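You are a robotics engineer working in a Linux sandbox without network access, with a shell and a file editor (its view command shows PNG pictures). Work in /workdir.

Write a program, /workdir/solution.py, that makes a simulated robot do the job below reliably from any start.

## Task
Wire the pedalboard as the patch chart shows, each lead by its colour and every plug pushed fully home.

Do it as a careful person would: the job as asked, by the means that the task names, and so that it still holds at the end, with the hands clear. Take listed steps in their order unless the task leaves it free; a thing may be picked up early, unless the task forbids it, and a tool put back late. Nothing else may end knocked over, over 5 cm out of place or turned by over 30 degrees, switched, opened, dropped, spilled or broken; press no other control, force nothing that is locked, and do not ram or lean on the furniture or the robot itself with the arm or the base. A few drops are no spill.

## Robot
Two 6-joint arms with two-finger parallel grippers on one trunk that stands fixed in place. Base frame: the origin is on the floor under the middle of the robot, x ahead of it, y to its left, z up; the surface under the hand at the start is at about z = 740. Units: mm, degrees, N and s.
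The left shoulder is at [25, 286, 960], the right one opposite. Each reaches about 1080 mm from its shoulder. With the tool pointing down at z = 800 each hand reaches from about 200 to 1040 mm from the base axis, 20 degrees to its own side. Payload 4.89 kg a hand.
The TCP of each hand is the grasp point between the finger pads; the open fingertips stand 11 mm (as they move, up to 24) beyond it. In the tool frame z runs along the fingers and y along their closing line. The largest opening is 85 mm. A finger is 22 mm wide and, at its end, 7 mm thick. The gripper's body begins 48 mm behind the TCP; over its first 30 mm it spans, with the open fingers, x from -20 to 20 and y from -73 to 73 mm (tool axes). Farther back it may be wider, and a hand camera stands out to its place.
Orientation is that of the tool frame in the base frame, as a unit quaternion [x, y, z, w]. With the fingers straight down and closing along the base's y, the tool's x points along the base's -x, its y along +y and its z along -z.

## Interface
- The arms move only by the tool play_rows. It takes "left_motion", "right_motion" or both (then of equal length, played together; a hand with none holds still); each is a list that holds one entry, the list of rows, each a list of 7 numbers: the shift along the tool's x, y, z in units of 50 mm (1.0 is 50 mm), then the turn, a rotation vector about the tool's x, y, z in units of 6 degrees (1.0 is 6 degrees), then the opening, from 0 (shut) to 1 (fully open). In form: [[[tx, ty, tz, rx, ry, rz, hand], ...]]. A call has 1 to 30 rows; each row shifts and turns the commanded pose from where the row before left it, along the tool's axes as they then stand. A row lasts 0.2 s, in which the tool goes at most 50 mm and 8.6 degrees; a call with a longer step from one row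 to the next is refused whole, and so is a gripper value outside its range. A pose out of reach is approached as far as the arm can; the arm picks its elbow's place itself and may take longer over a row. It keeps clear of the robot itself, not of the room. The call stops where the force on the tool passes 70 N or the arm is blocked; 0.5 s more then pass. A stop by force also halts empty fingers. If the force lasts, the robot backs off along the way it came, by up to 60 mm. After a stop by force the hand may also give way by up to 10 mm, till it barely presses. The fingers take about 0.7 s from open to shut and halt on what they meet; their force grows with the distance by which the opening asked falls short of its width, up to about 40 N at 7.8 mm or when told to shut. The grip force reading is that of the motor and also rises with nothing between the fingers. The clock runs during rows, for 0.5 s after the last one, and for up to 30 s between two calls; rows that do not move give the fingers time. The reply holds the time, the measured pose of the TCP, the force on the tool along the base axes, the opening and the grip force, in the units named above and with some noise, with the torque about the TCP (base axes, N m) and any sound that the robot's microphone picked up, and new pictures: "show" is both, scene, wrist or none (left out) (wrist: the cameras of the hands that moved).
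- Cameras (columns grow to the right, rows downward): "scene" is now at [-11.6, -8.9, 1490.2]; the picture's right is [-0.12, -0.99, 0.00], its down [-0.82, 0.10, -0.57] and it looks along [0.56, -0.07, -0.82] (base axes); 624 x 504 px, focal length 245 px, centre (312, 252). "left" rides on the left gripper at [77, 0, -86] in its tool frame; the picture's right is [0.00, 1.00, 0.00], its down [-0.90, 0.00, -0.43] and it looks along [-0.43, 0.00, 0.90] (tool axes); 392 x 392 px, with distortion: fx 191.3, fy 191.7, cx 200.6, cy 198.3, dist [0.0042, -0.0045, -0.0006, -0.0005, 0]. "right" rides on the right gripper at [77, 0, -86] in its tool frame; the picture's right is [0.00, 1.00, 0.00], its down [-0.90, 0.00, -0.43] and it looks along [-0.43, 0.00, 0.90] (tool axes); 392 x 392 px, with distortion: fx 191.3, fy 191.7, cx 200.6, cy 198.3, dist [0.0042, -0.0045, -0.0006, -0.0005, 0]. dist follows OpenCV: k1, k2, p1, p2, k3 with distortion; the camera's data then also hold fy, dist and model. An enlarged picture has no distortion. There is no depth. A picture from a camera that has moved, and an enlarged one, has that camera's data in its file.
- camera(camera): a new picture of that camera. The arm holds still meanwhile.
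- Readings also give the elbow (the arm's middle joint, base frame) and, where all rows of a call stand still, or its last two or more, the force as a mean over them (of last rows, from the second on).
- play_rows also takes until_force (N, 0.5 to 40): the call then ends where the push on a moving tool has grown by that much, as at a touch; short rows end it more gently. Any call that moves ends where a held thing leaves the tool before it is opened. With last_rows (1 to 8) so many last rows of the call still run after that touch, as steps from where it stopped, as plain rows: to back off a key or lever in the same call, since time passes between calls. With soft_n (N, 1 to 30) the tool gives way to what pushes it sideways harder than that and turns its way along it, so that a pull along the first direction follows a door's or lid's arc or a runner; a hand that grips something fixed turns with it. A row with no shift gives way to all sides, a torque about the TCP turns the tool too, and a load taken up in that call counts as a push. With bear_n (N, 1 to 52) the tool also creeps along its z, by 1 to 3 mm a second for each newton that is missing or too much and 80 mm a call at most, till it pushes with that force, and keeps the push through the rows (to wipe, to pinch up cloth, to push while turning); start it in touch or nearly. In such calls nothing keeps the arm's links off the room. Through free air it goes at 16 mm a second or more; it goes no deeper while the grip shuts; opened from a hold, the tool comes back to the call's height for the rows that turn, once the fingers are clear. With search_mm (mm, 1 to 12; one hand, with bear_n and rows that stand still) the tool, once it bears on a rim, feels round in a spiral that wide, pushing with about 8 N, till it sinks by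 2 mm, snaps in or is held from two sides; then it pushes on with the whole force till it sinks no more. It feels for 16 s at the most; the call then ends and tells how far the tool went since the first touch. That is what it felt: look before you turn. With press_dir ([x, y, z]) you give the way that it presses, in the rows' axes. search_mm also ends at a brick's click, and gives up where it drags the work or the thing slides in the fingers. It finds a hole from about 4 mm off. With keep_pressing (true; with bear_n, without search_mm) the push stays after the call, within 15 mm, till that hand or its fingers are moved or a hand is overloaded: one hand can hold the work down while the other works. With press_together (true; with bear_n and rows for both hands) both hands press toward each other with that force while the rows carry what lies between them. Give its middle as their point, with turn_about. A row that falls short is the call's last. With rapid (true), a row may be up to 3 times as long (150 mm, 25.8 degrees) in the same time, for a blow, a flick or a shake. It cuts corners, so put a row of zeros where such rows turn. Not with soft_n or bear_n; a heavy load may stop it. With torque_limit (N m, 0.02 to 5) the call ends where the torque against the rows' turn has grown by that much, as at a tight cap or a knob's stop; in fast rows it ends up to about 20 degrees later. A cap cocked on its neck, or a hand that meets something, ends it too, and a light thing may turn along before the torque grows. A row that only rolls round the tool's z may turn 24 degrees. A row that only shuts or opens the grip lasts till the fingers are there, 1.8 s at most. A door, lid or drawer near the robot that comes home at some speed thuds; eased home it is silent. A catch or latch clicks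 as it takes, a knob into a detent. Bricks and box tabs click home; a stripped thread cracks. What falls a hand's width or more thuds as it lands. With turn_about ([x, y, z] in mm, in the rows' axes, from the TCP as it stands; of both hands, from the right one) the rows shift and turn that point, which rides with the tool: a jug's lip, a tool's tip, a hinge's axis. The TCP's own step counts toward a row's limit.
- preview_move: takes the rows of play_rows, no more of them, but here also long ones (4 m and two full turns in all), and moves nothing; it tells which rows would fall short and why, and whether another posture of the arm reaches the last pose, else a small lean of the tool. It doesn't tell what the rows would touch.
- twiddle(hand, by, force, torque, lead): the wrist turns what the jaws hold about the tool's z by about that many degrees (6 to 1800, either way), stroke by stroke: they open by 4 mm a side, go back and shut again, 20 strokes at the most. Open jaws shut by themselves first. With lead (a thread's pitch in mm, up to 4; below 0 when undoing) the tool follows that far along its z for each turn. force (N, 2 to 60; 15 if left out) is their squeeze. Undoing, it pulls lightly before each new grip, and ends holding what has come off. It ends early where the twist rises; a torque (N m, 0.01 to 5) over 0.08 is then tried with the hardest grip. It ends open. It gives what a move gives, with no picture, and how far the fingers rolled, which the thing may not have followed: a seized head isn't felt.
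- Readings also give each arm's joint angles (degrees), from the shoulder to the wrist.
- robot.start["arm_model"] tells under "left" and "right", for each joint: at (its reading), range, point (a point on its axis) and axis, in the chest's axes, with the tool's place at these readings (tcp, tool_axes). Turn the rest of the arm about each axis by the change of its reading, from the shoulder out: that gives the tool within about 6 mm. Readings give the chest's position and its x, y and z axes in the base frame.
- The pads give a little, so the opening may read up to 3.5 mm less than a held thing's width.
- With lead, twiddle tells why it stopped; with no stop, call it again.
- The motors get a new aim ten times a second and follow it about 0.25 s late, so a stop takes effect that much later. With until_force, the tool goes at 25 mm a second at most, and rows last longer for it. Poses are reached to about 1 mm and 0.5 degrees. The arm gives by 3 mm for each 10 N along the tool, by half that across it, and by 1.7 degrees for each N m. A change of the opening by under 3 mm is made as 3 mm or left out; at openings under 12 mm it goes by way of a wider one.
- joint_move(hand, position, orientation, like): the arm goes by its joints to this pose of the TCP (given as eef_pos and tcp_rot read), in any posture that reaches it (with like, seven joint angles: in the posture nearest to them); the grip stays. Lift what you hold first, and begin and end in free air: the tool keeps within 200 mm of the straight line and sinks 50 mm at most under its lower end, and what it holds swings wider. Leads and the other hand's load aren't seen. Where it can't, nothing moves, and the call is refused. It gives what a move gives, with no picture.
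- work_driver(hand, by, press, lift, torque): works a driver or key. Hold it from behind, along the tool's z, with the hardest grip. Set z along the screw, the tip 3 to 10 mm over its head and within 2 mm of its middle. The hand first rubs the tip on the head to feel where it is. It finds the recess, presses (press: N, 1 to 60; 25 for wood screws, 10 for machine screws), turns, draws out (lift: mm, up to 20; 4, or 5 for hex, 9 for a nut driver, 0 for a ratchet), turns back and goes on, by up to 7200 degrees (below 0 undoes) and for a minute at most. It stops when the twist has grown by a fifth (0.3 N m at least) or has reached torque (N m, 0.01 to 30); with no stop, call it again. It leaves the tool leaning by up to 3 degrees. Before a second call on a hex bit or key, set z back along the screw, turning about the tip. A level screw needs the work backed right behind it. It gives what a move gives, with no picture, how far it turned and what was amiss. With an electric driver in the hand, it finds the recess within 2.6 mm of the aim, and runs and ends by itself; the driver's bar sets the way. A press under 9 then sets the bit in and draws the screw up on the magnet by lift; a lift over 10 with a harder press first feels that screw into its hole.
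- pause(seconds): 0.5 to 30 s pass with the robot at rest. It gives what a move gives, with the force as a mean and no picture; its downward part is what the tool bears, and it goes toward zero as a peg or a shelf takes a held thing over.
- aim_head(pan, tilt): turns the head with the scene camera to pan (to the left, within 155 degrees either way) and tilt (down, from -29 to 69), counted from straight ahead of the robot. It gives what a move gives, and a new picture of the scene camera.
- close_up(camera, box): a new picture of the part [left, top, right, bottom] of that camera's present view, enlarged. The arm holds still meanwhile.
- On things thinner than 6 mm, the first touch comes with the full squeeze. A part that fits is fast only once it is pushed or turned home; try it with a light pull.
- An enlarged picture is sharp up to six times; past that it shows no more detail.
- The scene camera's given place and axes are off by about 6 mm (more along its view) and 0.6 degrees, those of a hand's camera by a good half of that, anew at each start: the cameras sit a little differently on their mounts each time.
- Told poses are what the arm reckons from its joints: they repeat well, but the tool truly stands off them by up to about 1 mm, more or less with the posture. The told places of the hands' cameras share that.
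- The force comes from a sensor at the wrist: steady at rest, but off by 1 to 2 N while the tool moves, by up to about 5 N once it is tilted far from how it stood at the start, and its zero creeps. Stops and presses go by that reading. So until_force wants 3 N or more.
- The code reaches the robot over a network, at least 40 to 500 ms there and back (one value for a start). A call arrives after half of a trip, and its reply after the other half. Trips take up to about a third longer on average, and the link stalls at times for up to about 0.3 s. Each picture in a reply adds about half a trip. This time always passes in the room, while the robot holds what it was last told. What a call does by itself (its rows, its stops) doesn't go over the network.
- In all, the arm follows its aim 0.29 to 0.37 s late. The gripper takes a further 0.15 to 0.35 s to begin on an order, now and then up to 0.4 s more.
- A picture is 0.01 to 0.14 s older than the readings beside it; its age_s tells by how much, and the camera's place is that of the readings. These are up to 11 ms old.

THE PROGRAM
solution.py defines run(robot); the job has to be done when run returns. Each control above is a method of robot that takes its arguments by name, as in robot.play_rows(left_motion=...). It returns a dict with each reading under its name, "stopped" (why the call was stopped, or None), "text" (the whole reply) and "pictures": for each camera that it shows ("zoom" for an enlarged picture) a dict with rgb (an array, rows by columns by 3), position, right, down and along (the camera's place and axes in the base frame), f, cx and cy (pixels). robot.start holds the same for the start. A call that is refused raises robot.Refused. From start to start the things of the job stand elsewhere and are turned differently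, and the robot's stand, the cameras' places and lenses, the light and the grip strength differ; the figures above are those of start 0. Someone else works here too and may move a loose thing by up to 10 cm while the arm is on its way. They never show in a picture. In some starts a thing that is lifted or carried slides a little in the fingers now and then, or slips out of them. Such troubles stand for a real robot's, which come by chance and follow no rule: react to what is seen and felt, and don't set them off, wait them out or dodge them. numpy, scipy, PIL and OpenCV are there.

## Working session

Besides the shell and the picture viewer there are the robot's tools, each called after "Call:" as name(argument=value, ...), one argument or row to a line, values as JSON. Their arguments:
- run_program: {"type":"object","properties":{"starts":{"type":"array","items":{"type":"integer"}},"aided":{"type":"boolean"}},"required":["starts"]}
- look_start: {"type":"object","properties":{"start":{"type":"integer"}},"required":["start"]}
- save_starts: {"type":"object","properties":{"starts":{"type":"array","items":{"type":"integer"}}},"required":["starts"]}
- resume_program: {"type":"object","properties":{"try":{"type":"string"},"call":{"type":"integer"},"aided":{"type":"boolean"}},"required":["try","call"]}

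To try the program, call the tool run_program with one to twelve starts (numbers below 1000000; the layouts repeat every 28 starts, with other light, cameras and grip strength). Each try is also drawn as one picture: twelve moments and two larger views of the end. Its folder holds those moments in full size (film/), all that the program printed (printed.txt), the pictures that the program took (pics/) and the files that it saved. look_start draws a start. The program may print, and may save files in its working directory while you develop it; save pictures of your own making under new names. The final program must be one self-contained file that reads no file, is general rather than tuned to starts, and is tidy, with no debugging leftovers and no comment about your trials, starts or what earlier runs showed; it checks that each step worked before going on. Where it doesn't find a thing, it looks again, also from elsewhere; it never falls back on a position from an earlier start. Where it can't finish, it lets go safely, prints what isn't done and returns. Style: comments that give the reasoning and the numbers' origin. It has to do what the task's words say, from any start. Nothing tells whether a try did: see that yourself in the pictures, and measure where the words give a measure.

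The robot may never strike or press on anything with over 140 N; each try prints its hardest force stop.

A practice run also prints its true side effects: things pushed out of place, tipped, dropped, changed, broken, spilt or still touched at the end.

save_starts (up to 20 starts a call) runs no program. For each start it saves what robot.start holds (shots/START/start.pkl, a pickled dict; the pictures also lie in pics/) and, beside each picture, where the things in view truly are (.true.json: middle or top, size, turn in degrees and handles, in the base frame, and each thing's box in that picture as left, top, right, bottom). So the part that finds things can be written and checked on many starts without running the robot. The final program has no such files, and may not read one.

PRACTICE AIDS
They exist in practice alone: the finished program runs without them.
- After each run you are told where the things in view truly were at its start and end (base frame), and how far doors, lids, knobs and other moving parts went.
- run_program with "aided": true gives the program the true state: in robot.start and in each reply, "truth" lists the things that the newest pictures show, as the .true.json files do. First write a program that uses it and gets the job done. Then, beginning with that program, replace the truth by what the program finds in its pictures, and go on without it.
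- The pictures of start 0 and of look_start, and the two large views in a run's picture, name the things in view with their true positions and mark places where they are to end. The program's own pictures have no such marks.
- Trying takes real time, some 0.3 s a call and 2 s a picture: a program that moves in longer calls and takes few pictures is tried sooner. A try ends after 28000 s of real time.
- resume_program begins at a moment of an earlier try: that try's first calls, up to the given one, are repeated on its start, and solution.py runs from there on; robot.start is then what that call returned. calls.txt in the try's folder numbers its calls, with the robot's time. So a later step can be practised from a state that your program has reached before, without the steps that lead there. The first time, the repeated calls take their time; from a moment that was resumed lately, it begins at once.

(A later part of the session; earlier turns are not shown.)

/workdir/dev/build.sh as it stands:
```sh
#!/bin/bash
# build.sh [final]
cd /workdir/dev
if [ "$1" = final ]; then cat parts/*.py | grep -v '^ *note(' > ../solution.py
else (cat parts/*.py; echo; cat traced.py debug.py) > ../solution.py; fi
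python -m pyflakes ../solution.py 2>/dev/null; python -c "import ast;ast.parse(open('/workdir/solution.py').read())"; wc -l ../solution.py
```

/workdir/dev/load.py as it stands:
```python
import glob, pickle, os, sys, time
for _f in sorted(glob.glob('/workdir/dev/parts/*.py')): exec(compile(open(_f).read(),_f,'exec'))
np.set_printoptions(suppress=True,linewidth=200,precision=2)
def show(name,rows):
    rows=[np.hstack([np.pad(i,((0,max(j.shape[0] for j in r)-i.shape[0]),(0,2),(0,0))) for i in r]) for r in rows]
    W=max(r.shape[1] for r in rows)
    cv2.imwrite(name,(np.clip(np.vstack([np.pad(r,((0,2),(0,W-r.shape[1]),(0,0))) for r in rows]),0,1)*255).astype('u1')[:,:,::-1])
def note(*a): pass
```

```bash
cd /workdir/dev && sed -n 1,380p parts/60_job.py
```

```text
# ---------------------------------------------------------------- the job

class Setback(Exception):
    """A step didn't work; the hand lets go, and the job goes on from a new look."""


class Stuck(Exception):
    """The job can't go on."""


class Hold:
    """How a plug sits in the fingers: its middle (from the TCP, in the tool's axes), and the
    tool's lean at which it lies level."""

    def __init__(self, arm, plug):
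        self.arm, self.colour, self.lean, self.seen = arm, plug.colour, arm.lean, False
        # Shutting centres it.
        self.offset = arm.axes.T @ (plug.middle - arm.tcp) * [1., 0., 1.]

    @property
    def plug(self):
        return Plug(self.colour, self.arm.tcp + self.arm.axes @ self.offset, self.arm.heading)

    def correct(self, ahead, left=0., up=0.):
        self.offset = self.arm.axes.T @ (self.plug.at(ahead, left, up) - self.arm.tcp)

    def pose_for(self, plug):
        """The tool's pose that has the held plug lie like this one."""
        return plug.middle - tool_axes(plug.heading, self.lean) @ self.offset, plug.heading, self.lean


class Wiring:
    """Finds the jacks, reads the chart, and plugs the leads in with the right hand."""

    # A plug snaps home with its pin 29 mm deep. From 15 mm on it takes up to 15 N, at which the arm
    # gives by 4.5 mm. The board slides at 16 N on its outer jacks, at 25 N and more on the inner.
    HOME, GIVE = 29., 4.5
    # The job takes 12 steps if all goes well.
    STEPS = 45
    # Places (right, inward, up) of the hand's camera from which the mat is searched.
    VIEWPOINTS = (0., -178., 336.), (-190., -130., 280.), (220., -130., 280.), (0., -290., 300.)

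    def __init__(self, robot):
        self.robot = robot
        self.arm = Arm(robot, 'right')
        self.head, self.eye = Camera(robot, 'scene'), HandCamera(robot, self.arm)
        self.bench = 740.       # as the task says; feel_bench measures it
        self.board = None
        self.pedals = None      # pictures by which the board is found again
        self.top = None         # the last survey
        self.rest_force = self.arm.force    # the sensor's zero creeps, and is taken anew at each survey
        self.names = None       # (box colour, length of the word): jack
        self.wanted = {}        # jack: colour of its lead
        self.plugged = set()
        self.pressed = []       # the jack of each plug that was pressed a further time
        self.tried = []         # each plug, as it lay, whose try didn't end in a jack
        self.catches = 0        # how often the empty hand was stopped on its way
        self.hold = None

    # ---- moving

    def feel(self, *poses, guard, speed=200., what):
        if not self.arm.go(*poses, guard=guard, speed=speed):
            raise Setback(f'stopped {what}')

    def travel(self, tcp, heading, lean, opening=None):
        """Go with an empty hand to a pose high over the bench, or as near to it as the arm reaches."""
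        arm = self.arm
        start = arm.aim, arm.heading, arm.lean
        # Once a lead is in a jack, a cable caught on the hand would tow the board.
        if arm.go(arm.within_reach(tcp, heading, lean), opening=opening, guard=8. if self.plugged else None):
            return
        arm.go(start, guard=20.)
        if self.plugged:
            self.unhook()
        # Each such stop may shift the board by 7 mm.
        self.catches += 1
        raise (Setback if self.catches < 5 else Stuck)('the hand caught on something')

    def park(self):
        """Out of the head's view of the bench."""
        self.travel(np.array([400., -430., 1080.]), 0., 0.)

    def give_way(self):
        """Follow the pull of a taut cable for a short way, unless that leads into the board; False if there is none."""
        arm = self.arm
        pull = (arm.force - self.rest_force) * [1., 1., 0.]
        if np.linalg.norm(pull) < 2.5:
            return False
        step = 20. * pull / np.linalg.norm(pull)
        body = hand_outline(self.tips(), arm.heading, arm.lean, arm.gap)
        if self.hold:
            body = np.vstack([body, self.hold.plug.at(Plug.TIP)])
        note('give way', pull @ self.board.right, pull @ self.board.inward)
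        return self.board.clearance(body + step, self.plugged) > 3. and arm.shift(step, guard=8.)

    def slacken(self):
        for _ in range(5):
            if not self.give_way():
                return

    def draw_out(self, height):
        """Draw the fingers out along their length, till their tips are this high over the bench; False if
        they are held. A taut cable would cling to the pads and tow the board; a slack one falls off."""
        for _ in range(6):
            pointing = self.arm.aim_axes[:, 2]
            way = (self.bench + height - self.arm.aim[2]) / pointing[2] - FINGER_REACH
            if way > -1.:
                return True
            self.arm.shift(way * pointing, guard=6.)
            self.slacken()
        return False

    def rise(self):
        """Lift the hand over the lying plugs, and then well over the pedals. A springy cable can
        wedge itself across both fingers, so at each height they open wide if there is room."""
        arm = self.arm
        for height in (20., 120.):
            if self.tips()[2] < self.bench + height - 2.:
                if not self.draw_out(height) and height > 20.:
                    self.unhook()
                elif self.board.clearance(hand_outline(self.tips(), arm.heading, arm.lean, 60.), self.plugged) > 4.:
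                    arm.grip(60.)

    def unhook(self):
        """Get the empty hand out of a loop that holds it. One that hangs over a knuckle comes off
        when the shut hand goes low and to the other side, one across the fingers when they open."""
        arm, tips = self.arm, self.tips()

        def pose(aside, up):
            right, inward, _ = self.board.local(tips + aside * along(arm.heading - 90.))
            return arm.within_reach(*tool_pose(self.board.at(right, min(inward, -70.), up), arm.heading, arm.lean))

        # 22 mm over the jacks the fingers pass the seated plugs; 190 mm over them no loop reaches.
        arm.go(pose(0., 22.), guard=15.)
        for opening, aside in ((0., 90.), (0., -90.), (60., 0.)):
            arm.grip(opening)
            arm.go(pose(aside, 22.), guard=6.)
            note('unhook', opening, aside)
            if arm.go(pose(aside, 190.), guard=6.):
                return
            arm.go(pose(0., 22.), guard=15.)

    def lower(self):
        """Bring the fingertips down to the mat, or onto what lies there."""
        self.slacken()
        corner = FINGER_WIDTH / 2. * np.sin(np.radians(self.arm.lean))
        self.arm.shift((self.bench + 1. + corner - self.tips()[2]) * UP, guard=4.)

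    def tips(self):
        return self.arm.tcp + FINGER_REACH * self.arm.axes[:, 2]

    # ---- the board and the chart

    def find_board_roughly(self):
        self.park()
        for pan, tilt, zoom in ((3., 40., 1.7), (3., 40., 1.), (25., 45., 1.3), (-20., 45., 1.3), (0., 55., 1.)):
            self.head.whole = View(self.robot.aim_head(pan=pan, tilt=tilt)['pictures']['scene'])
            self.head.balance(self.bench)
            board = rough_board(self.head.picture(self.head.whole.middle, zoom), self.bench)
            if board is not None:
                return board
        raise Stuck('the pedalboard was not found')

    def sight_jacks(self, right, turn, slope, distance, lean):
        """Look at the row of jacks from a place given by its bearing from a point of the row."""
        target, heading = self.board.at(right), self.board.heading + turn
        back = np.sin(np.radians(slope)) * UP - np.cos(np.radians(slope)) * along(heading)
        self.travel(*self.eye.pose_at(target + distance * back, heading, lean))
        view = self.eye.look(target, 1.9)
        self.board, holes = match_jacks(view, self.board, find_holes(view, self.board, -290., 290., 45.))
        return view, holes

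    def measure_board(self):
        """Find the jacks and read their names. Seen from well different sides, the same holes also
        tell how the hand's camera truly sits on its mount."""
        for higher in (0., 8., -6.):
            self.board = self.find_board_roughly()
            self.travel(self.board.at(0., -180., 260.), self.board.heading, 0., opening=85.)
            self.eye.balance(self.bench)
            sightings = [self.sight_jacks(right, 0., 45. + higher, 290., 20.) for right in (-110., 110.)]
            # Taken between sightings that must agree, this picture shows the board as it is measured.
            overview = self.look_down(self.VIEWPOINTS[0]).view
            self.arm.grip(85.)
            sightings += [self.sight_jacks(60. * side, 35. * side, 55. + higher, 230., 10.) for side in (1., -1.)]
            sightings.append(self.sight_jacks(0., 0., 30. + higher, 260., 40.))
            if sum(len(holes) > 2 for _, holes in sightings) < 4:
                continue
            board, mount, miss = fit_board(sightings, self.board)
            self.names = name_jacks(sightings, board) if miss < 0.6 else None
            if self.names:
                overview.remount(mount)
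                self.board, self.eye.mount, self.pedals = board, mount, board.end_pedals(overview)
                return
        raise Stuck('the jacks were not all found and named')

    def read_patch(self):
        """The chart stands behind the board. Two pictures of it must read alike."""
        self.park()
        readings = []
        for up, right, zoom in itertools.product((165., 230., 100.), (-30., 80., -140.), (4., 3.2)):
            chart = read_chart(self.head.look(self.board.at(right, 260., up), zoom))
            if chart is not None:
                wanted = {int(self.names[end]): colour for colour, ends in chart.items() for end in ends}
                if wanted in readings:
                    self.wanted = wanted
                    return
                readings.append(wanted)
        raise Stuck('the patch chart could not be read')

    def look_down(self, viewpoint):
        self.travel(*self.eye.pose_at(self.board.at(*viewpoint), self.board.heading, 0.), opening=24.)
        view = self.eye.picture(self.eye.whole.middle, 1.)
        return TopView(view, self.board, self.board.at(0., -120.), 420, 260, self.bench)

    def survey(self):
        """Look at the whole mat, and follow the board: it creeps with each push, and may be moved."""
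        for _ in range(5):
            self.top = self.look_down(self.VIEWPOINTS[0])
            self.rest_force = self.arm.force
            before, found = self.board, self.board.found_in(self.top.view, self.pedals)
            self.board = found or self.find_board_roughly()
            note('moved', before.local(self.board.middle)[:2], self.board.heading - before.heading, found is None)
            if found and max(np.linalg.norm(found.jack(end) - before.jack(end)) for end in (0, -1)) < 6.:
                return
        raise Stuck('the pedalboard was not found again')

    def feel_bench(self):
        """The plugs are taken 1 mm over the mat, so its height is felt, on its barest spot."""
        right, inward, _ = np.moveaxis(self.board.local(self.top.points), -1, 0)
        room = room_around(~self.top.mat) * (np.abs(right) < 200.) * (inward < -70.)
        spot = self.top.points[np.unravel_index(room.argmax(), room.shape)] - Plug.RADIUS * UP
        self.travel(*tool_pose(spot + 100. * UP, self.board.heading, 0.), opening=14.)
        self.feel(tool_pose(spot + 10. * UP, self.board.heading, 0.), guard=4., what='over the bare mat')
        if self.arm.go(tool_pose(spot - 12. * UP, self.board.heading, 0.), speed=4., guard=3.):
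            raise Stuck('the bench was not felt where it was seen')
        self.bench = self.tips()[2]
        self.rise()

    # ---- choosing

    def open_jacks(self, colour):
        return [jack for jack in sorted(self.wanted) if self.wanted[jack] == colour and jack not in self.plugged]

    def socket(self, jack):
        """The mouth of a jack. Its height is counted from the bench as felt, like that of the plugs."""
        return np.r_[self.board.jack(jack)[:2], self.bench + Board.JACK_HEIGHT]

    def seated(self, jack, out=0.):
        """The plug of this jack, standing out of it by so much."""
        return Plug(self.wanted[jack], self.socket(jack) - (Plug.SHOULDER + out) * self.board.inward, self.board.heading)

    def loose_plugs(self, top):
        """The plugs on the mat, best first; those that are in their jacks may show over it too."""
        plugs = []
        for colour in top.paint:
            if self.open_jacks(colour):
                seated = [top.pixels(self.seated(jack).middle) for jack in self.plugged if self.wanted[jack] == colour]
                plugs += [plug for plug in top.plugs(colour) if all(
                    np.linalg.norm(top.pixels(plug.middle) - pixel) > 14. for pixel in seated)]
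        return self.best_of(plugs)

    def best_of(self, plugs):
        """Of these sightings, the best for as many different plugs as are still loose."""
        kept = []
        for plug in sorted(plugs, key=lambda plug: -plug.score):
            mates = [other for other in kept if other.colour == plug.colour]
            if len(mates) < len(self.open_jacks(plug.colour)) and all(other.room_at(plug.middle) > 4. for other in mates):
                kept.append(plug)
        return kept

    def find_plugs(self):
        """Where a plug is hidden or doubtful, look from elsewhere."""
        plugs = self.loose_plugs(self.top)
        for viewpoint in self.VIEWPOINTS[1:]:
            if sum(plug.clear for plug in plugs) < len(self.wanted) - len(self.plugged):
                plugs = self.best_of(plugs + self.loose_plugs(self.look_down(viewpoint)))
        if not plugs:
            # One that slipped from the fingers may hang in its jack; the last check sees to that.
            self.plugged.update(self.plugs_in_row())
            raise Setback('no loose plug is to be seen')
        return plugs

    def tries(self, plug, within=np.inf):
        """How often this lead was tried in vain, or a plug of it that lay within so far of this one."""
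        return sum(other.colour == plug.colour and np.linalg.norm(other.middle - plug.middle) < within for other in self.tried)

    def choose(self, plugs):
        """The next (plug, jack). A lead is finished before the next is begun, unless it keeps
        failing. Leads between near jacks go first, so that the wide ones are laid over the rest."""
        jobs = []
        for plug in plugs:
            jacks = self.open_jacks(plug.colour)
            mate = next((other for other in plugs if other.colour == plug.colour and other is not plug), plug)
            width = np.ptp(Board.JACKS[jacks])
            way = max(np.linalg.norm((plug.middle + mate.middle) / 2. - self.board.jack(jack)) for jack in jacks)
            right, mate_right = (self.board.local(other.middle)[0] for other in (plug, mate))
            for jack in jacks:
                # The cable is stiff. The other plug stays put if it lies a good half of the cable's
                # 380 mm from this jack; nearer it is shoved against the board, farther it is towed.
                span = np.linalg.norm(mate.middle - self.board.jack(jack))
                cost = max(200. - span, 0., 1.5 * (span - 260.))
                # The cable curls if the plug is carried across the other one, less so if that
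                # happens after it is plugged.
                cost += 250. * ((right - mate_right) * (Board.JACKS[jack] - mate_right) < 0.)
                cost += 60. * ((right < mate_right) != (jack == jacks[0]))
                cost += 300. * (self.lean_for(plug, jack) is None) + 150. * (not plug.clear) + 200. * self.tries(plug, 12.)
                jobs.append(((self.tries(plug) // 4, width, round(way), cost), plug, jack))
        return min(jobs, key=lambda job: job[0])[1:]

    def lean_for(self, thing, jack=None):
        """The least lean with which the arm reaches the thing (and its jack), and the hand keeps
        off the board and the plugs in it; None if there is none."""
        rooms = {}
        for lean in np.arange(0., 26., 2.5):
            tips = tips_on(thing, lean)
            places = [(tips, thing.heading), (tips + 85. * UP, thing.heading)]
            if jack is not None:
                places.append((tips_on(self.seated(jack, -8.), lean), self.board.heading))
            if all(self.arm.reaches(*tool_pose(place, heading, lean)) for place, heading in places):
                outline = hand_outline(tips, thing.heading, lean, 2. * thing.RADIUS + 10.)
                rooms[lean] = min(self.board.clearance(outline, self.plugged), 5.)
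        return max(rooms, key=rooms.get) if rooms and max(rooms.values()) > 2. else None

    def free_spot(self, plug, neighbours=()):
        """Where to lay this plug: on bare mat, in easy reach, not far off and not beyond these others."""
        room = room_around(~self.top.mat)
        ends = [self.board.jack(jack) for jack in self.plugged if self.wanted[jack] == plug.colour]

        def merit(spot):
            way = np.linalg.norm((spot.middle - plug.middle)[:2])
            taut = max([0.] + [np.linalg.norm(spot.middle - end) - 260. for end in ends])
            bare = self.top.sample(room, spot.at(np.array([-24., -12., 0., 12., 26., 40.]))) + [8., 0., 0., 0., 8., 8.]
            crossed = sum(other.room_at(np.linspace(plug.middle, spot.middle, 30)).min() < 3. for other in neighbours)
            return min(bare.min(), 22.) - 0.06 * abs(way - 40.) - 0.3 * taut - 8. * crossed

        spots = [Plug(plug.colour, np.r_[self.board.at(right, inward)[:2], self.bench + Plug.RADIUS], self.board.heading)
                 for right in np.arange(-240., 281., 8.) for inward in np.arange(-190., -89., 10.)]
        return next(spot for spot in sorted(spots, key=merit, reverse=True)
                    if self.arm.reaches(*tool_pose(tips_on(spot, 0.) + 85. * UP, spot.heading, 0.)))

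    # ---- taking a plug

    def clutter_round(self, plug, top):
        """Find the plug again in a closer view, and what lies round it. If cables hide it from
        here, a clear earlier sighting stands."""
        plugs = self.loose_plugs(top)
        seen = min((other for other in plugs if other.colour == plug.colour),
                   key=lambda other: np.linalg.norm(other.middle - plug.middle), default=None)
        gone = top.sample(top.mat, plug.at(np.arange(-10., 11., 2.))).mean() > 0.5
        better = seen and np.linalg.norm(seen.middle - plug.middle) < 20. and seen.score > min(plug.score, 0.9)
        note('closer', plug, seen, 'gone', gone)
        if gone or better or not plug.clear:
            plug = seen
        if plug is None:
            raise Setback('it is no longer where it was')
        plugs = [other for other in plugs if other.colour != plug.colour or other.room_at(plug.middle) > 4.]
        return Clutter(top, plug, plugs, {self.wanted[jack] for jack in self.plugged}, self.plugged)

    def look_over(self, plug):
        """Look at the plug and its cable, wherever it lies and however it is turned."""
        board, middle = self.board, plug.at(-60.)
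        self.travel(*self.eye.pose_at(middle + 290. * UP - 100. * board.inward, board.heading, 15.), opening=85.)
        return self.clutter_round(plug, TopView(self.eye.look(middle, 1.6), board, middle, 160, 160, self.bench))

    def hover(self, plug, lean):
        """Look at the plug from where the hand will come down."""
        tcp, heading, lean = tool_pose(tips_on(plug, lean), plug.heading, lean)
        self.travel(tcp - 150. * tool_axes(heading, lean)[:, 2], heading, lean, opening=24.)
        view = self.eye.look(plug.at(-15.), 1.8)
        return self.clutter_round(plug, TopView(view, self.board, plug.middle, 110, 110, self.bench))

    def look_closely(self, plug, jack):
        """Look again till two views agree on the plug."""
        for _ in range(3):
            lean = self.lean_for(plug, jack)
            clutter = self.look_over(plug) if lean is None else self.hover(plug, lean)
            before, plug = plug, clutter.plug
```

```bash
cd /workdir/dev && sed -n 381,740p parts/60_job.py; cat debug.py traced.py
```

```text
            if np.linalg.norm(plug.middle - before.middle) < 10. and abs(wrap(plug.heading - before.heading)) < 15.:
                return clutter
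        raise Setback('it shows in another place each time')

    def take(self, grasp):
        """Bring the fingers down and shut them."""
        arm, heading = self.arm, grasp.thing.heading
        back = -tool_axes(heading, grasp.lean)[:, 2]

        def pose(shift, over):
            return tool_pose(grasp.tips + shift + over * back / back[2], heading, grasp.lean)

        if grasp.entry is None:
            self.travel(*pose(grasp.aside, 85.), opening=grasp.opening)
            self.feel(pose(grasp.aside, 18.), guard=5., what='over the plug')
        else:
            self.travel(*pose(grasp.entry, 85.), opening=0.)
            self.feel(pose(grasp.entry, 17.), pose(grasp.aside, 17.), guard=8., what='between the cables')
            arm.grip(grasp.opening)
        # A finger that only grazes a neighbour gets past it at a second, firmer go.
        if not arm.go(pose(grasp.aside, 0.), speed=10., guard=5.):
            self.feel(pose(grasp.aside, 0.), speed=10., guard=9., what='beside the plug')
        if np.linalg.norm(grasp.aside) > 1.:
            arm.go(pose(0., 0.), speed=15.)
        arm.grip(0.)

    def check_grip(self):
        """Fingers that have a plug stand a barrel's width apart, less the 0.3 mm that the pads give."""
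        if abs(self.arm.gap - 13.7) > 1.6:
            raise Setback(f'the fingers stand {self.arm.gap} mm apart, so they have no plug')

    def begin_hold(self, plug):
        self.check_grip()
        self.hold = Hold(self.arm, plug)

    def see_hold(self):
        """A view of the held plug, and how it shows there (see plug_shift)."""
        self.check_grip()
        view = self.eye.look(self.hold.plug.at(15.), 2.8)
        shift = plug_shift(view, self.hold.plug, 12.)
        note('in hand', shift)
        self.hold.seen |= shift is not None
        return view, shift

    def pin_crossed(self, view, reach):
        return cable_across(view, self.hold.plug, {self.wanted[jack] for jack in self.plugged}, reach)

    def way_out(self, least):
        """The poses that lift the held plug over the pedals' height. It is first drawn back, by this
        much at least, and from the board or from under a seated plug."""
        held, arm = self.hold.plug, self.arm
        body = np.vstack([hand_outline(self.tips(), arm.heading, arm.lean, arm.gap), held.at(np.arange(-24., 43., 6.))])

        def merit(back):
            room = min(self.board.clearance(body + held.at(-back, 0., up) - held.middle, self.plugged)
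                       for up in np.arange(0., 81., 5.))
            return min(room, 7.) + 2. * (back >= least) - 0.02 * back

        start = arm.aim - max(np.arange(0., 61., 12.), key=merit) * along(held.heading)
        return [(start + up * UP, arm.heading, arm.lean) for up in (3., 80.)]

    def slip_out(self):
        """Draw the held plug from under a cable and lift it; False if a force stopped that. A loop
        that rode along on the pin would end up round the hand."""
        for least in (36., 48.):
            low, high = self.way_out(least)
            if not self.arm.go(low, high, guard=11.):
                return False
            if not self.pin_crossed(self.eye.look(self.hold.plug.at(15.), 2.8), Plug.TIP):
                return True
            note('still on the pin')
            self.arm.go(low, guard=11.)
        raise Setback('another cable stays on the pin')

    def carry(self, jack, pin_covered):
        """Bring the held plug over its jack. Its cable may drag others along, which takes up to 10 N."""
        over = self.seated(jack, self.HOME + 25.)
        over.middle += 43. * UP
        if pin_covered:
            arrived = self.slip_out() and self.arm.go(self.hold.pose_for(over), guard=11.)
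        else:
            arrived = self.arm.go(*self.way_out(0.), self.hold.pose_for(over), guard=11.)
        if not arrived:
            self.check_grip()
            # The fingers have hooked the loop of a plugged lead. Held high with its pin raised,
            # the plug lets the loop slide off backward.
            note('snag')
            self.slacken()
            rights = self.board.local(self.tips())[0], Board.JACKS[jack]
            high = [tool_pose(self.board.at(right, -60., 120.), self.board.heading, 40.) for right in rights]
            self.feel(*high, self.hold.pose_for(over), guard=13., what='with the plug in hand')

    # ---- plugging it in

    def hole_of(self, jack, view):
        """Where the view shows this jack's empty hole, or None. Since the survey the board creeps by
        a few mm at most; a hole that is farther off may be another jack's."""
        near = Board(self.socket(jack), self.board.heading)
        holes = (view.on_plane(pixel, near.middle, UP) for pixel in find_holes(view, near, -14., 14., 12.))
        return next((hole for hole in holes if np.linalg.norm(hole - near.middle) < 8.), None)

    def line_up(self, jack):
        """Level the held plug and bring its pin just before the jack. Both are seen in one
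        picture, so that the camera's errors cancel. Returns the jack's mouth."""
        hold = self.hold
        for _ in range(3):
            self.feel(hold.pose_for(self.seated(jack, self.HOME + 12.)), guard=12., what='before the jack')
            view, shift = self.see_hold()
            if shift is None:
                # A cable may hide the boot now, but the plug must have been seen once.
                if hold.seen:
                    break
                raise Setback('no plug is seen between the fingers')
            ahead, left, longer = shift
            dip, lift, seeming = plug_dip(view, hold.plug, longer)
            note('dip', dip)
            hold.correct(ahead - seeming, left, lift)
            # The jack takes a pin that is off by 3 degrees. Tipped forward by over 6, the fingers
            # would meet the pedal; tipped back by over 38, the camera comes near the cables.
            wanted = self.arm.lean + dip
            hold.lean = np.clip(wanted, -6., 38.)
            if abs(wanted - hold.lean) > 3.:
                raise Setback('the plug sits too aslant in the fingers')
            if abs(hold.lean - self.arm.lean) < 2.5:
                break
        mouth = self.hole_of(jack, view)
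        if mouth is None:
            # The pin's tip hides the hole if the board has come a few mm nearer.
            self.feel(hold.pose_for(self.seated(jack, self.HOME + 20.)), guard=12., what='before the jack')
            mouth = self.hole_of(jack, self.eye.look(hold.plug.at(25.), 2.8))
        if mouth is None:
            # Either the board has been moved, or, if it happens again, a cable hides the jack.
            if not self.tries(hold.plug):
                raise Setback('the jack is not to be seen')
            mouth = self.socket(jack)
        note('jack', jack, 'seen', *self.board.local(mouth)[:2] - [Board.JACKS[jack], 0.])
        before = Plug(hold.colour, mouth - (Plug.TIP + 4.) * self.board.inward, self.board.heading)
        self.feel(hold.pose_for(before), guard=12., what='before the jack')
        return mouth

    def depth(self, mouth):
        """How deep the held plug's pin is in the jack."""
        return (self.hold.plug.at(Plug.TIP) - mouth) @ self.board.inward

    def push(self, mouth, depth, guard, speed=8.):
        """Push the pin straight in, toward this depth or till the force stops it, and ease off."""
        self.check_grip()
        arm, inward = self.arm, self.board.inward
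        reached = arm.shift((depth - self.depth(mouth)) * inward, speed=speed, guard=guard)
        note('push', depth, reached, 'snapped', arm.snapped, 'depth', self.depth(mouth), 'force', -arm.force @ inward)
        if reached:
            arm.shift((arm.tcp - arm.aim) @ inward * inward, speed=20.)

    def enter(self, jack):
        """Bring the pin into the jack as far as it goes freely. Returns the jack's mouth."""
        for _ in range(2):
            mouth = self.line_up(jack)
            self.arm.snapped = False
            # A pin that only catches for a moment goes on at the next, slightly firmer push.
            for guard in (8., 10., 11.):
                self.push(mouth, 13., guard, speed=6.)
                if self.depth(mouth) > 9.5:
                    return mouth
            self.arm.search(self.board.inward)
            note('search', self.depth(mouth))
            if self.depth(mouth) > 12.:
                return mouth
            # It stands on the rim or jams aslant, and pushing on would only shove the board.
            self.arm.shift(-(self.depth(mouth) + 10.) * self.board.inward, guard=25.)
        raise Setback('the pin did not go into the jack')

    def push_home(self, jack, mouth):
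        """Push till the plug snaps in: as far as it should take, and then farther and harder."""
        for beyond, guard in ((self.GIVE, 24.), (2. * self.GIVE, 30.)):
            if not self.arm.snapped:
                self.push(mouth, self.HOME + beyond, guard)
        if not self.arm.snapped and (self.depth(mouth) < 15. or self.arm.gap < 10.):
            raise Setback('it did not go in')
        self.plugged.add(jack)
        self.tried = [plug for plug in self.tried if plug.colour != self.wanted[jack]]
        self.release()

    def release(self):
        self.hold = None
        self.arm.grip(25.)
        self.rise()

    def plug_in(self, plug, jack):
        tries = self.tries(plug, 12.)
        clutter = self.look_closely(plug, jack)
        plug = clutter.plug
        lean = self.lean_for(plug, jack)
        grasp = None if lean is None else Grasp(clutter, plug, lean)
        note('grasp', grasp, 'covered', clutter.pin_covered)
        # A finger may part two plugs that lie close; if not, the plug is moved to a better place.
        if grasp is None or grasp.room < (0. if tries else -2.) or tries % 3 == 2:
            self.drag_out(plug)
            return
        self.take(grasp)
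        self.begin_hold(plug)
        view, shift = self.see_hold()
        if shift is not None:
            self.hold.correct(*shift[:2])
        # The fingers may have pushed an arching cable over the pin; high over it, it shows well ahead.
        self.carry(jack, clutter.pin_covered or self.pin_crossed(view, 70.))
        self.push_home(jack, self.enter(jack))
        if not self.arm.snapped:
            self.survey()
            self.press_again(jack)

    def press_again(self, jack):
        """Take a plug that should stand in its jack afresh, well behind its shoulder, and push it home."""
        self.pressed.append(jack)
        plug = self.seated(jack, 12.)
        lean = next((lean for lean in np.arange(5., 31., 5.) if self.arm.reaches(
            *tool_pose(tips_on(plug, lean) + 20. * self.board.inward + 50. * UP, plug.heading, lean))), 30.)
        self.travel(*tool_pose(tips_on(plug, lean) + 70. * UP, plug.heading, lean), opening=24.)
        view = self.eye.look(plug.middle, 3.)
        shift = plug_shift(view, plug, 18.)
        note('press', jack, shift)
        if shift is None and self.hole_of(jack, view) is not None:
            self.plugged.remove(jack)
            raise Setback('a plug has come out of its jack')
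        ahead, left, _ = (10., 0., 0.) if shift is None else shift
        plug.middle = plug.at(ahead, left)
        self.feel(tool_pose(tips_on(plug, lean) - 3. * self.board.inward, plug.heading, lean), guard=5., what='over the jack')
        self.arm.grip(0.)
        # Whether the fingers have the plug or find none, the jack counts as open till a push has worked.
        if self.arm.gap < 15.3:
            self.plugged.remove(jack)
        self.begin_hold(plug)
        self.arm.snapped = False
        # A plug that hangs by the tip of its pin droops, and is lined up anew.
        self.push_home(jack, self.socket(jack) if self.depth(self.socket(jack)) > 10. else self.enter(jack))

    def plugs_in_row(self):
        """{jack: how far its plug stands out}, for the jacks in which a plug of the right colour is seen."""
        self.travel(*self.eye.pose_at(self.board.at(0., -130., 280.), self.board.heading, 0.), opening=85.)
        outs = {}
        for box, right in enumerate(Board.BOXES):
            view = self.eye.look(self.board.at(right, -25.), 4.)
            for jack in (2 * box, 2 * box + 1):
                shift = plug_shift(view, self.seated(jack, 10.), 16.)
                if shift is not None:
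                    outs[jack] = 10. - shift[0]
        return outs

    def standing_out(self):
        """The jacks whose plugs aren't seen in line with the rest; home, they are within 0.5 mm."""
        outs = self.plugs_in_row()
        if 2 * len(outs) <= len(self.wanted):
            raise Setback('the plugs could not be checked')
        slope = np.median([(outs[a] - outs[b]) / (Board.JACKS[a] - Board.JACKS[b]) for a, b in itertools.combinations(outs, 2)])
        outs = {jack: out - slope * Board.JACKS[jack] for jack, out in outs.items()}
        line = np.median(list(outs.values()))
        note('check', line, [outs.get(jack, 99.) - line for jack in sorted(self.wanted)])
        return [jack for jack in sorted(self.wanted) if outs.get(jack, np.inf) - line > 1.2]

    # ---- setbacks

    def ways_to_tow(self, clutter, handicap):
        """(merit, clutter, grasp, how far behind the plug's middle that is) for its cable and its pin."""
        plug = clutter.plug
        # The fingers need 15 mm of bare cable behind the boot.
        stretches = {5. * number - plug.BOOT: stretch for number, stretch in list(enumerate(clutter.cable, 1))[2::2]}
        stretches[-30.] = Stretch(plug.colour, plug.at(30., 0., Stretch.RADIUS - plug.RADIUS), plug.heading)
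        for length, stretch in stretches.items():
            lean = self.lean_for(stretch)
            if lean is not None:
                grasp = Grasp(clutter, stretch, lean)
                cost = (0.02 * length if length > 0. else 2.5) + 0.15 * lean + (grasp.entry is not None)
                # A second cable between the fingers would come along.
                cost += 5. * (clutter.top.sample(clutter.room, stretch.at(np.arange(-11., 12.))).min() < stretch.RADIUS)
                yield min(grasp.room, 4.) - cost - handicap, clutter, grasp, length

    def drag_out(self, plug):
        """Tow a plug that can't be taken where it lies to a free spot, or else one that lies against it."""
        arm, clutter = self.arm, self.look_over(plug)
        ways = list(self.ways_to_tow(clutter, 0.))
        for other in clutter.neighbours:
            if other.room_at(clutter.plug.at(np.array([-10., 0., 10.]))).min() < Plug.RADIUS + FINGER_END:
                ways += self.ways_to_tow(self.clutter_round(other, clutter.top), 1.)
        if not ways:
            raise Setback('neither the plug nor its cable can be reached')
        _, clutter, grasp, length = max(ways, key=lambda way: way[0])
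        spot = self.free_spot(clutter.plug, clutter.neighbours)
        note('drag', clutter.plug, length, grasp, 'to', spot)
        self.take(grasp)
        if arm.gap < 1.:
            raise Setback('the fingers missed the lead')
        arm.go((arm.aim - 35. * along(arm.heading) + 12. * UP, arm.heading, arm.lean),
               tool_pose(spot.at(-length, 0., 15.), spot.heading, 0.), guard=7.)
        self.lower()
        self.release()

    def let_go(self):
        """Lay a held plug down on a free spot, and lift the hand clear."""
        arm = self.arm
        if self.hold is not None and arm.gap > 1.:
            # Straight back first, out of the jack and away from the row.
            arm.shift(-np.clip(self.board.local(self.hold.plug.middle)[1] + 80., 0., 70.) * self.board.inward, guard=25.)
            spot = self.free_spot(self.hold.plug)
            note('lay down', spot)
            spot.middle += 70. * UP
            arm.go(self.hold.pose_for(spot), guard=7.)
            self.lower()
        if arm.opening == 0. and arm.gap > 0.5:
            arm.grip(max(arm.gap + 10., 12.))
        self.hold = None
        self.rise()

    # ---- the whole

    def step(self):
        """Do the next thing that the job needs; True when there is none."""
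        self.survey()
        if not self.wanted:
            self.feel_bench()
            self.read_patch()
        elif len(self.plugged) < len(self.wanted):
            plug, jack = self.choose(self.find_plugs())
            try:
                self.plug_in(plug, jack)
            finally:
                if jack not in self.plugged:
                    self.tried.append(plug)
        else:
            faults = self.standing_out()
            if not faults:
                return True
            jack = min(faults, key=self.pressed.count)
            if self.pressed.count(jack) >= 3:
                raise Stuck(f'a {self.wanted[jack]} plug is not seen fully home, though it was pressed again')
            self.press_again(jack)
        return False

    def work(self):
        # The left hand isn't needed, and leaves the head's view of the bench.
        Arm(self.robot, 'left').go((np.array([330., 430., 1080.]), 0., 0.))
        for _ in range(self.STEPS):
            try:
                if not self.names:
                    self.measure_board()
                if self.step():
                    return
            except Setback as setback:
                print(f'Setback: {setback}.')
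                self.let_go()
        raise Stuck('too many setbacks')


def run(robot):
    wiring = Wiring(robot)
    try:
        wiring.work()
        print('All leads are plugged as the chart shows, and seen fully home.')
    except (Stuck, robot.Refused) as reason:
        wiring.let_go()
        missing = [colour for jack, colour in wiring.wanted.items() if jack not in wiring.plugged]
        print(f'Not done: {reason}. Plugs left out: {(", ".join(missing) or "none") if wiring.wanted else "all"}.')


# ======== practice logging (not part of the final program)
import pickle as _pk, sys as _sys, traceback as _tb, time as _time
np.set_printoptions(suppress=True, precision=1, linewidth=200)
_LOG, _TXT, _T = [], open('log.txt', 'w'), [0.]
def _fmt(x):
    if isinstance(x, (float, np.floating)): return '%.1f' % x
    if isinstance(x, (tuple, list)): return '(' + ' '.join(map(_fmt, x)) + ')'
    if isinstance(x, Plug): return '%s@%s/%.0f/%.2f' % (x.colour, _W[0].board.local(x.middle)[:2].round(), wrap(x.heading - _W[0].board.heading), x.score)
    if isinstance(x, Grasp): return 'Grasp(%s lean %.0f room %.1f open %.1f aside %.1f entry %s)' % (_fmt(x.thing), x.lean, x.room, x.opening, np.linalg.norm(x.aside), None if x.entry is None else x.entry.round())
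    if isinstance(x, (TopView, View, Board)): return type(x).__name__
    return str(x)
def note(*a):
    _TXT.write('%6.1f #%d ' % (_T[0], len(_LOG)) + ' '.join(map(_fmt, a)) + '\n'); _TXT.flush()
_print = print
def print(*a):
    note('PRINT', *a); _print(*a)
_W = []
def _trace(cls, name):
    f = getattr(cls, name)
    def g(self, *a, **k):
        if not _W: _W.append(self)
        r = f(self, *a, **k); note(name, '->', r); return r
    setattr(cls, name, g)
for _n in TRACED:
    if hasattr(Wiring, _n): _trace(Wiring, _n)
class _Proxy:
    def __init__(s, robot): s.r, s.start, s.Refused = robot, robot.start, robot.Refused
    def __getattr__(s, name):
        def call(**k):
            r = getattr(s.r, name)(**k); _T[0] = r.get('t', _T[0])
            fr, where = _sys._getframe(1), []
            while fr and fr.f_code.co_name != 'run':
                if fr.f_code.co_name not in ('g', 'play', '<lambda>'): where.append('%s:%d' % (fr.f_code.co_name, fr.f_lineno))
                fr = fr.f_back
            w = _W[0] if _W else None
            keep = {a: b for a, b in r.items() if not a.startswith('left')}
            if 'zoom' in r.get('pictures', {}):
                z = dict(r['pictures']['zoom']); z['rgb'] = cv2.imencode('.png', z['rgb'])[1]; keep['pictures'] = {'zoom': z}
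            else: keep['pictures'] = {}
            _LOG.append(dict(name=name, args=k, where=where, reply=keep, state=w and w.board and (w.board.middle, w.board.heading, w.eye.mount, w.bench, set(w.plugged))))
            if name == 'play_rows' and 'right_motion' in k:
                extra = [l[:70] for l in r['text'].split('\n') if l.startswith(('heard', 'stopped'))]
                p = np.array(r['right_eef_pos'])
                note('   ', '<'.join(where[:3]), w.board.local(p) if w and w.board else p, 'F', np.array(r['right_wrist_force']) @ (np.column_stack([w.board.right, w.board.inward, UP]) if w and w.board else np.eye(3)), 'gap', r['right_finger_gap'], *extra)
            return r
        return call
_run = run
def run(robot):
    try: _run(_Proxy(robot))
    except Exception: note(_tb.format_exc()); _print(_tb.format_exc()[-600:])
    finally:
        note('cpu', _time.process_time()); _pk.dump(_LOG, open('log.pkl', 'wb')); _pk.dump(dict(robot.start), open('start.pkl', 'wb'))
TRACED = ['measure_board','feel_bench','find_plugs','choose']
```

```bash
cd /workdir/dev && cat story.py; python story.py 031_start326 2>/dev/null | cut -c1-220 | head -150
```

```text
# story.py RUN_START[:lo:hi] ... : the survey before each choice
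exec(open("view.py").read().split("if __name__")[0])
import re
rows=[]
for spec in sys.argv[1:]:
    d,*rng=spec.split(':'); d='/workdir/runs/'+d.replace('_','_start'); lo,hi=(map(int,rng) if rng else (0,9999))
    T=open(d+'/log.txt').read(); C=[(int(n),c,j) for n,c,j in re.findall(r'#(\d+) choose -> \((\w+)@.* (\d)\)',T)]+[(9999,'end','')]
    S=[(i,v,b) for i,w,v,b,bench,plugged,e in pics(d) if w[1:3]==['look_down','survey']]
    out=[]
    for n,c,j in C:
        i,v,b=[s for s in S if s[0]<=n][-1]
        if lo<=i<=hi: out.append(label(v.sample(grid(b.at(0,0,-37),b.right,-b.inward,np.arange(-330,330,2.),np.arange(-50,320,2.))),'%s #%d %s %s'%(d.split('start')[-1],i,c,j)))
    rows+=[out[i:i+6] for i in range(0,len(out),6)]
show('/workdir/dev/t.png',rows)
```

```bash
cd /workdir/dev && ls runs/031_start326; cat view.py resume.py
```

```text
calls.txt
film
film.png
log.pkl
log.txt
pics
printed.txt
solution.py
start.pkl
# view.py RUNDIR kind [first last]   kind: survey | hover | hand | all
exec(open("/workdir/dev/load.py").read())
def pics(d):
    L=pickle.load(open(d+'/log.pkl','rb'))
    for i,e in enumerate(L):
        if 'right_eef_pos' in e['reply']: last=e['reply']
        else: e['reply']={**last,**e['reply']}
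        z=e['reply']['pictures'].get('zoom')
        if z is None or not e['state']: continue
        z=dict(z); z['rgb']=cv2.imdecode(z['rgb'],1)
        mid,hd,mount,bench,plugged=e['state']
        yield i+1,[w.split(':')[0] for w in e['where']],View(z,mount),Board(mid,hd),bench,plugged,e
def label(im,t):
    im=np.ascontiguousarray((np.clip(im,0,1)*255).astype('u1')); cv2.putText(im,t,(3,14),0,.5,(255,0,255),1); return im/255.
if __name__=='__main__':
    out=[]; kind=sys.argv[1]
    for spec in sys.argv[2:]:
      d,*rng=spec.split(':'); d='/workdir/runs/'+d.replace('_','_start'); lo,hi=(map(int,rng) if rng else (0,9999))
      for i,w,v,b,bench,plugged,e in pics(d):
        if not lo<=i<=hi: continue
        k='survey' if ('look_down' in w or w[:3]==['picture','survey','work'] or w[:2]==['picture','survey']) else 'hover' if ('plan_grasp' in w or 'hover' in w or 'look_over' in w) else 'head' if v.rgb.shape[1]>400 else 'hand'
        if k!=kind and kind!='all' or k=='head': continue
        if k=='survey': im=v.sample(grid(b.at(0,0,-37),b.right,-b.inward,np.arange(-380,380,1.6),np.arange(-70,340,1.6)))
        else: im=cv2.resize(v.rgb[::-1,::-1],None,fx=.8,fy=.8,interpolation=cv2.INTER_AREA) if 0 else cv2.resize(v.rgb[::-1],None,fx=.8,fy=.8,interpolation=cv2.INTER_AREA)[:,::-1]
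        out.append(label(im,'%s #%d'%(d.split('start')[-1],i)))
    n=4 if kind in('survey','all') else 6
    show('/workdir/dev/t.png',[out[i:i+n] for i in range(0,len(out),n)])
# resume.py RUN_START CALL [steps] : debug build that takes up the state of a try after a survey's move (CALL = that play_rows)
exec(open("view.py").read().split("if __name__")[0])
import base64, zlib
d='/workdir/runs/'+sys.argv[1].replace('_','_start'); n=int(sys.argv[2]); steps=int(sys.argv[3]) if sys.argv[3:] else 30
p=d+'/start.pkl'; start=pickle.load(open(p if os.path.exists(p) else '/workdir/shots/%s/start.pkl'%d.split('start')[-1],'rb'))
start.pop('truth',None)
for q in start['pictures'].values(): q['rgb']=np.zeros_like(q['rgb'])
S=[x for x in pics(d) if x[1][1:3]==['look_down','survey']]
i,w,v,b,bench,plugged,e=S[0]; pedals=b.end_pedals(v)
mid,hd,mount,bench,plugged=pickle.load(open(d+'/log.pkl','rb'))[n-1]['state']
blob=base64.b64encode(zlib.compress(pickle.dumps((start,pedals,mid,hd,mount,bench,plugged)))).decode()
os.system('./build.sh')
open('../solution.py','a').write('''
import base64, zlib
_start, _ped, _mid, _hd, _mount, _bench, _plugged = _pk.loads(zlib.decompress(base64.b64decode(%r)))
_init = Wiring.__init__
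def _resumed(self, robot):
    now, robot.start = robot.start, _start
    _init(self, robot)
    self.arm.reply = now; self.arm.opening = self.arm.gap; self.arm.take_measured(); self.rest_force = self.arm.force
    self.board, self.eye.mount, self.bench, self.plugged, self.pedals, self.names = Board(_mid, _hd), _mount, _bench, set(_plugged), _ped, True
    self.wanted = {2:'red',6:'red',7:'yellow',8:'yellow',9:'blue',4:'blue',5:'white',0:'white',1:'orange',3:'orange'}
    self.head.whole = View(robot.aim_head(pan=3., tilt=40.)['pictures']['scene'])
    robot.start = {**_start, **{k: v for k, v in now.items() if k != 'pictures'}}
Wiring.__init__ = _resumed; Wiring.STEPS = %d
''' % (blob, steps))
```

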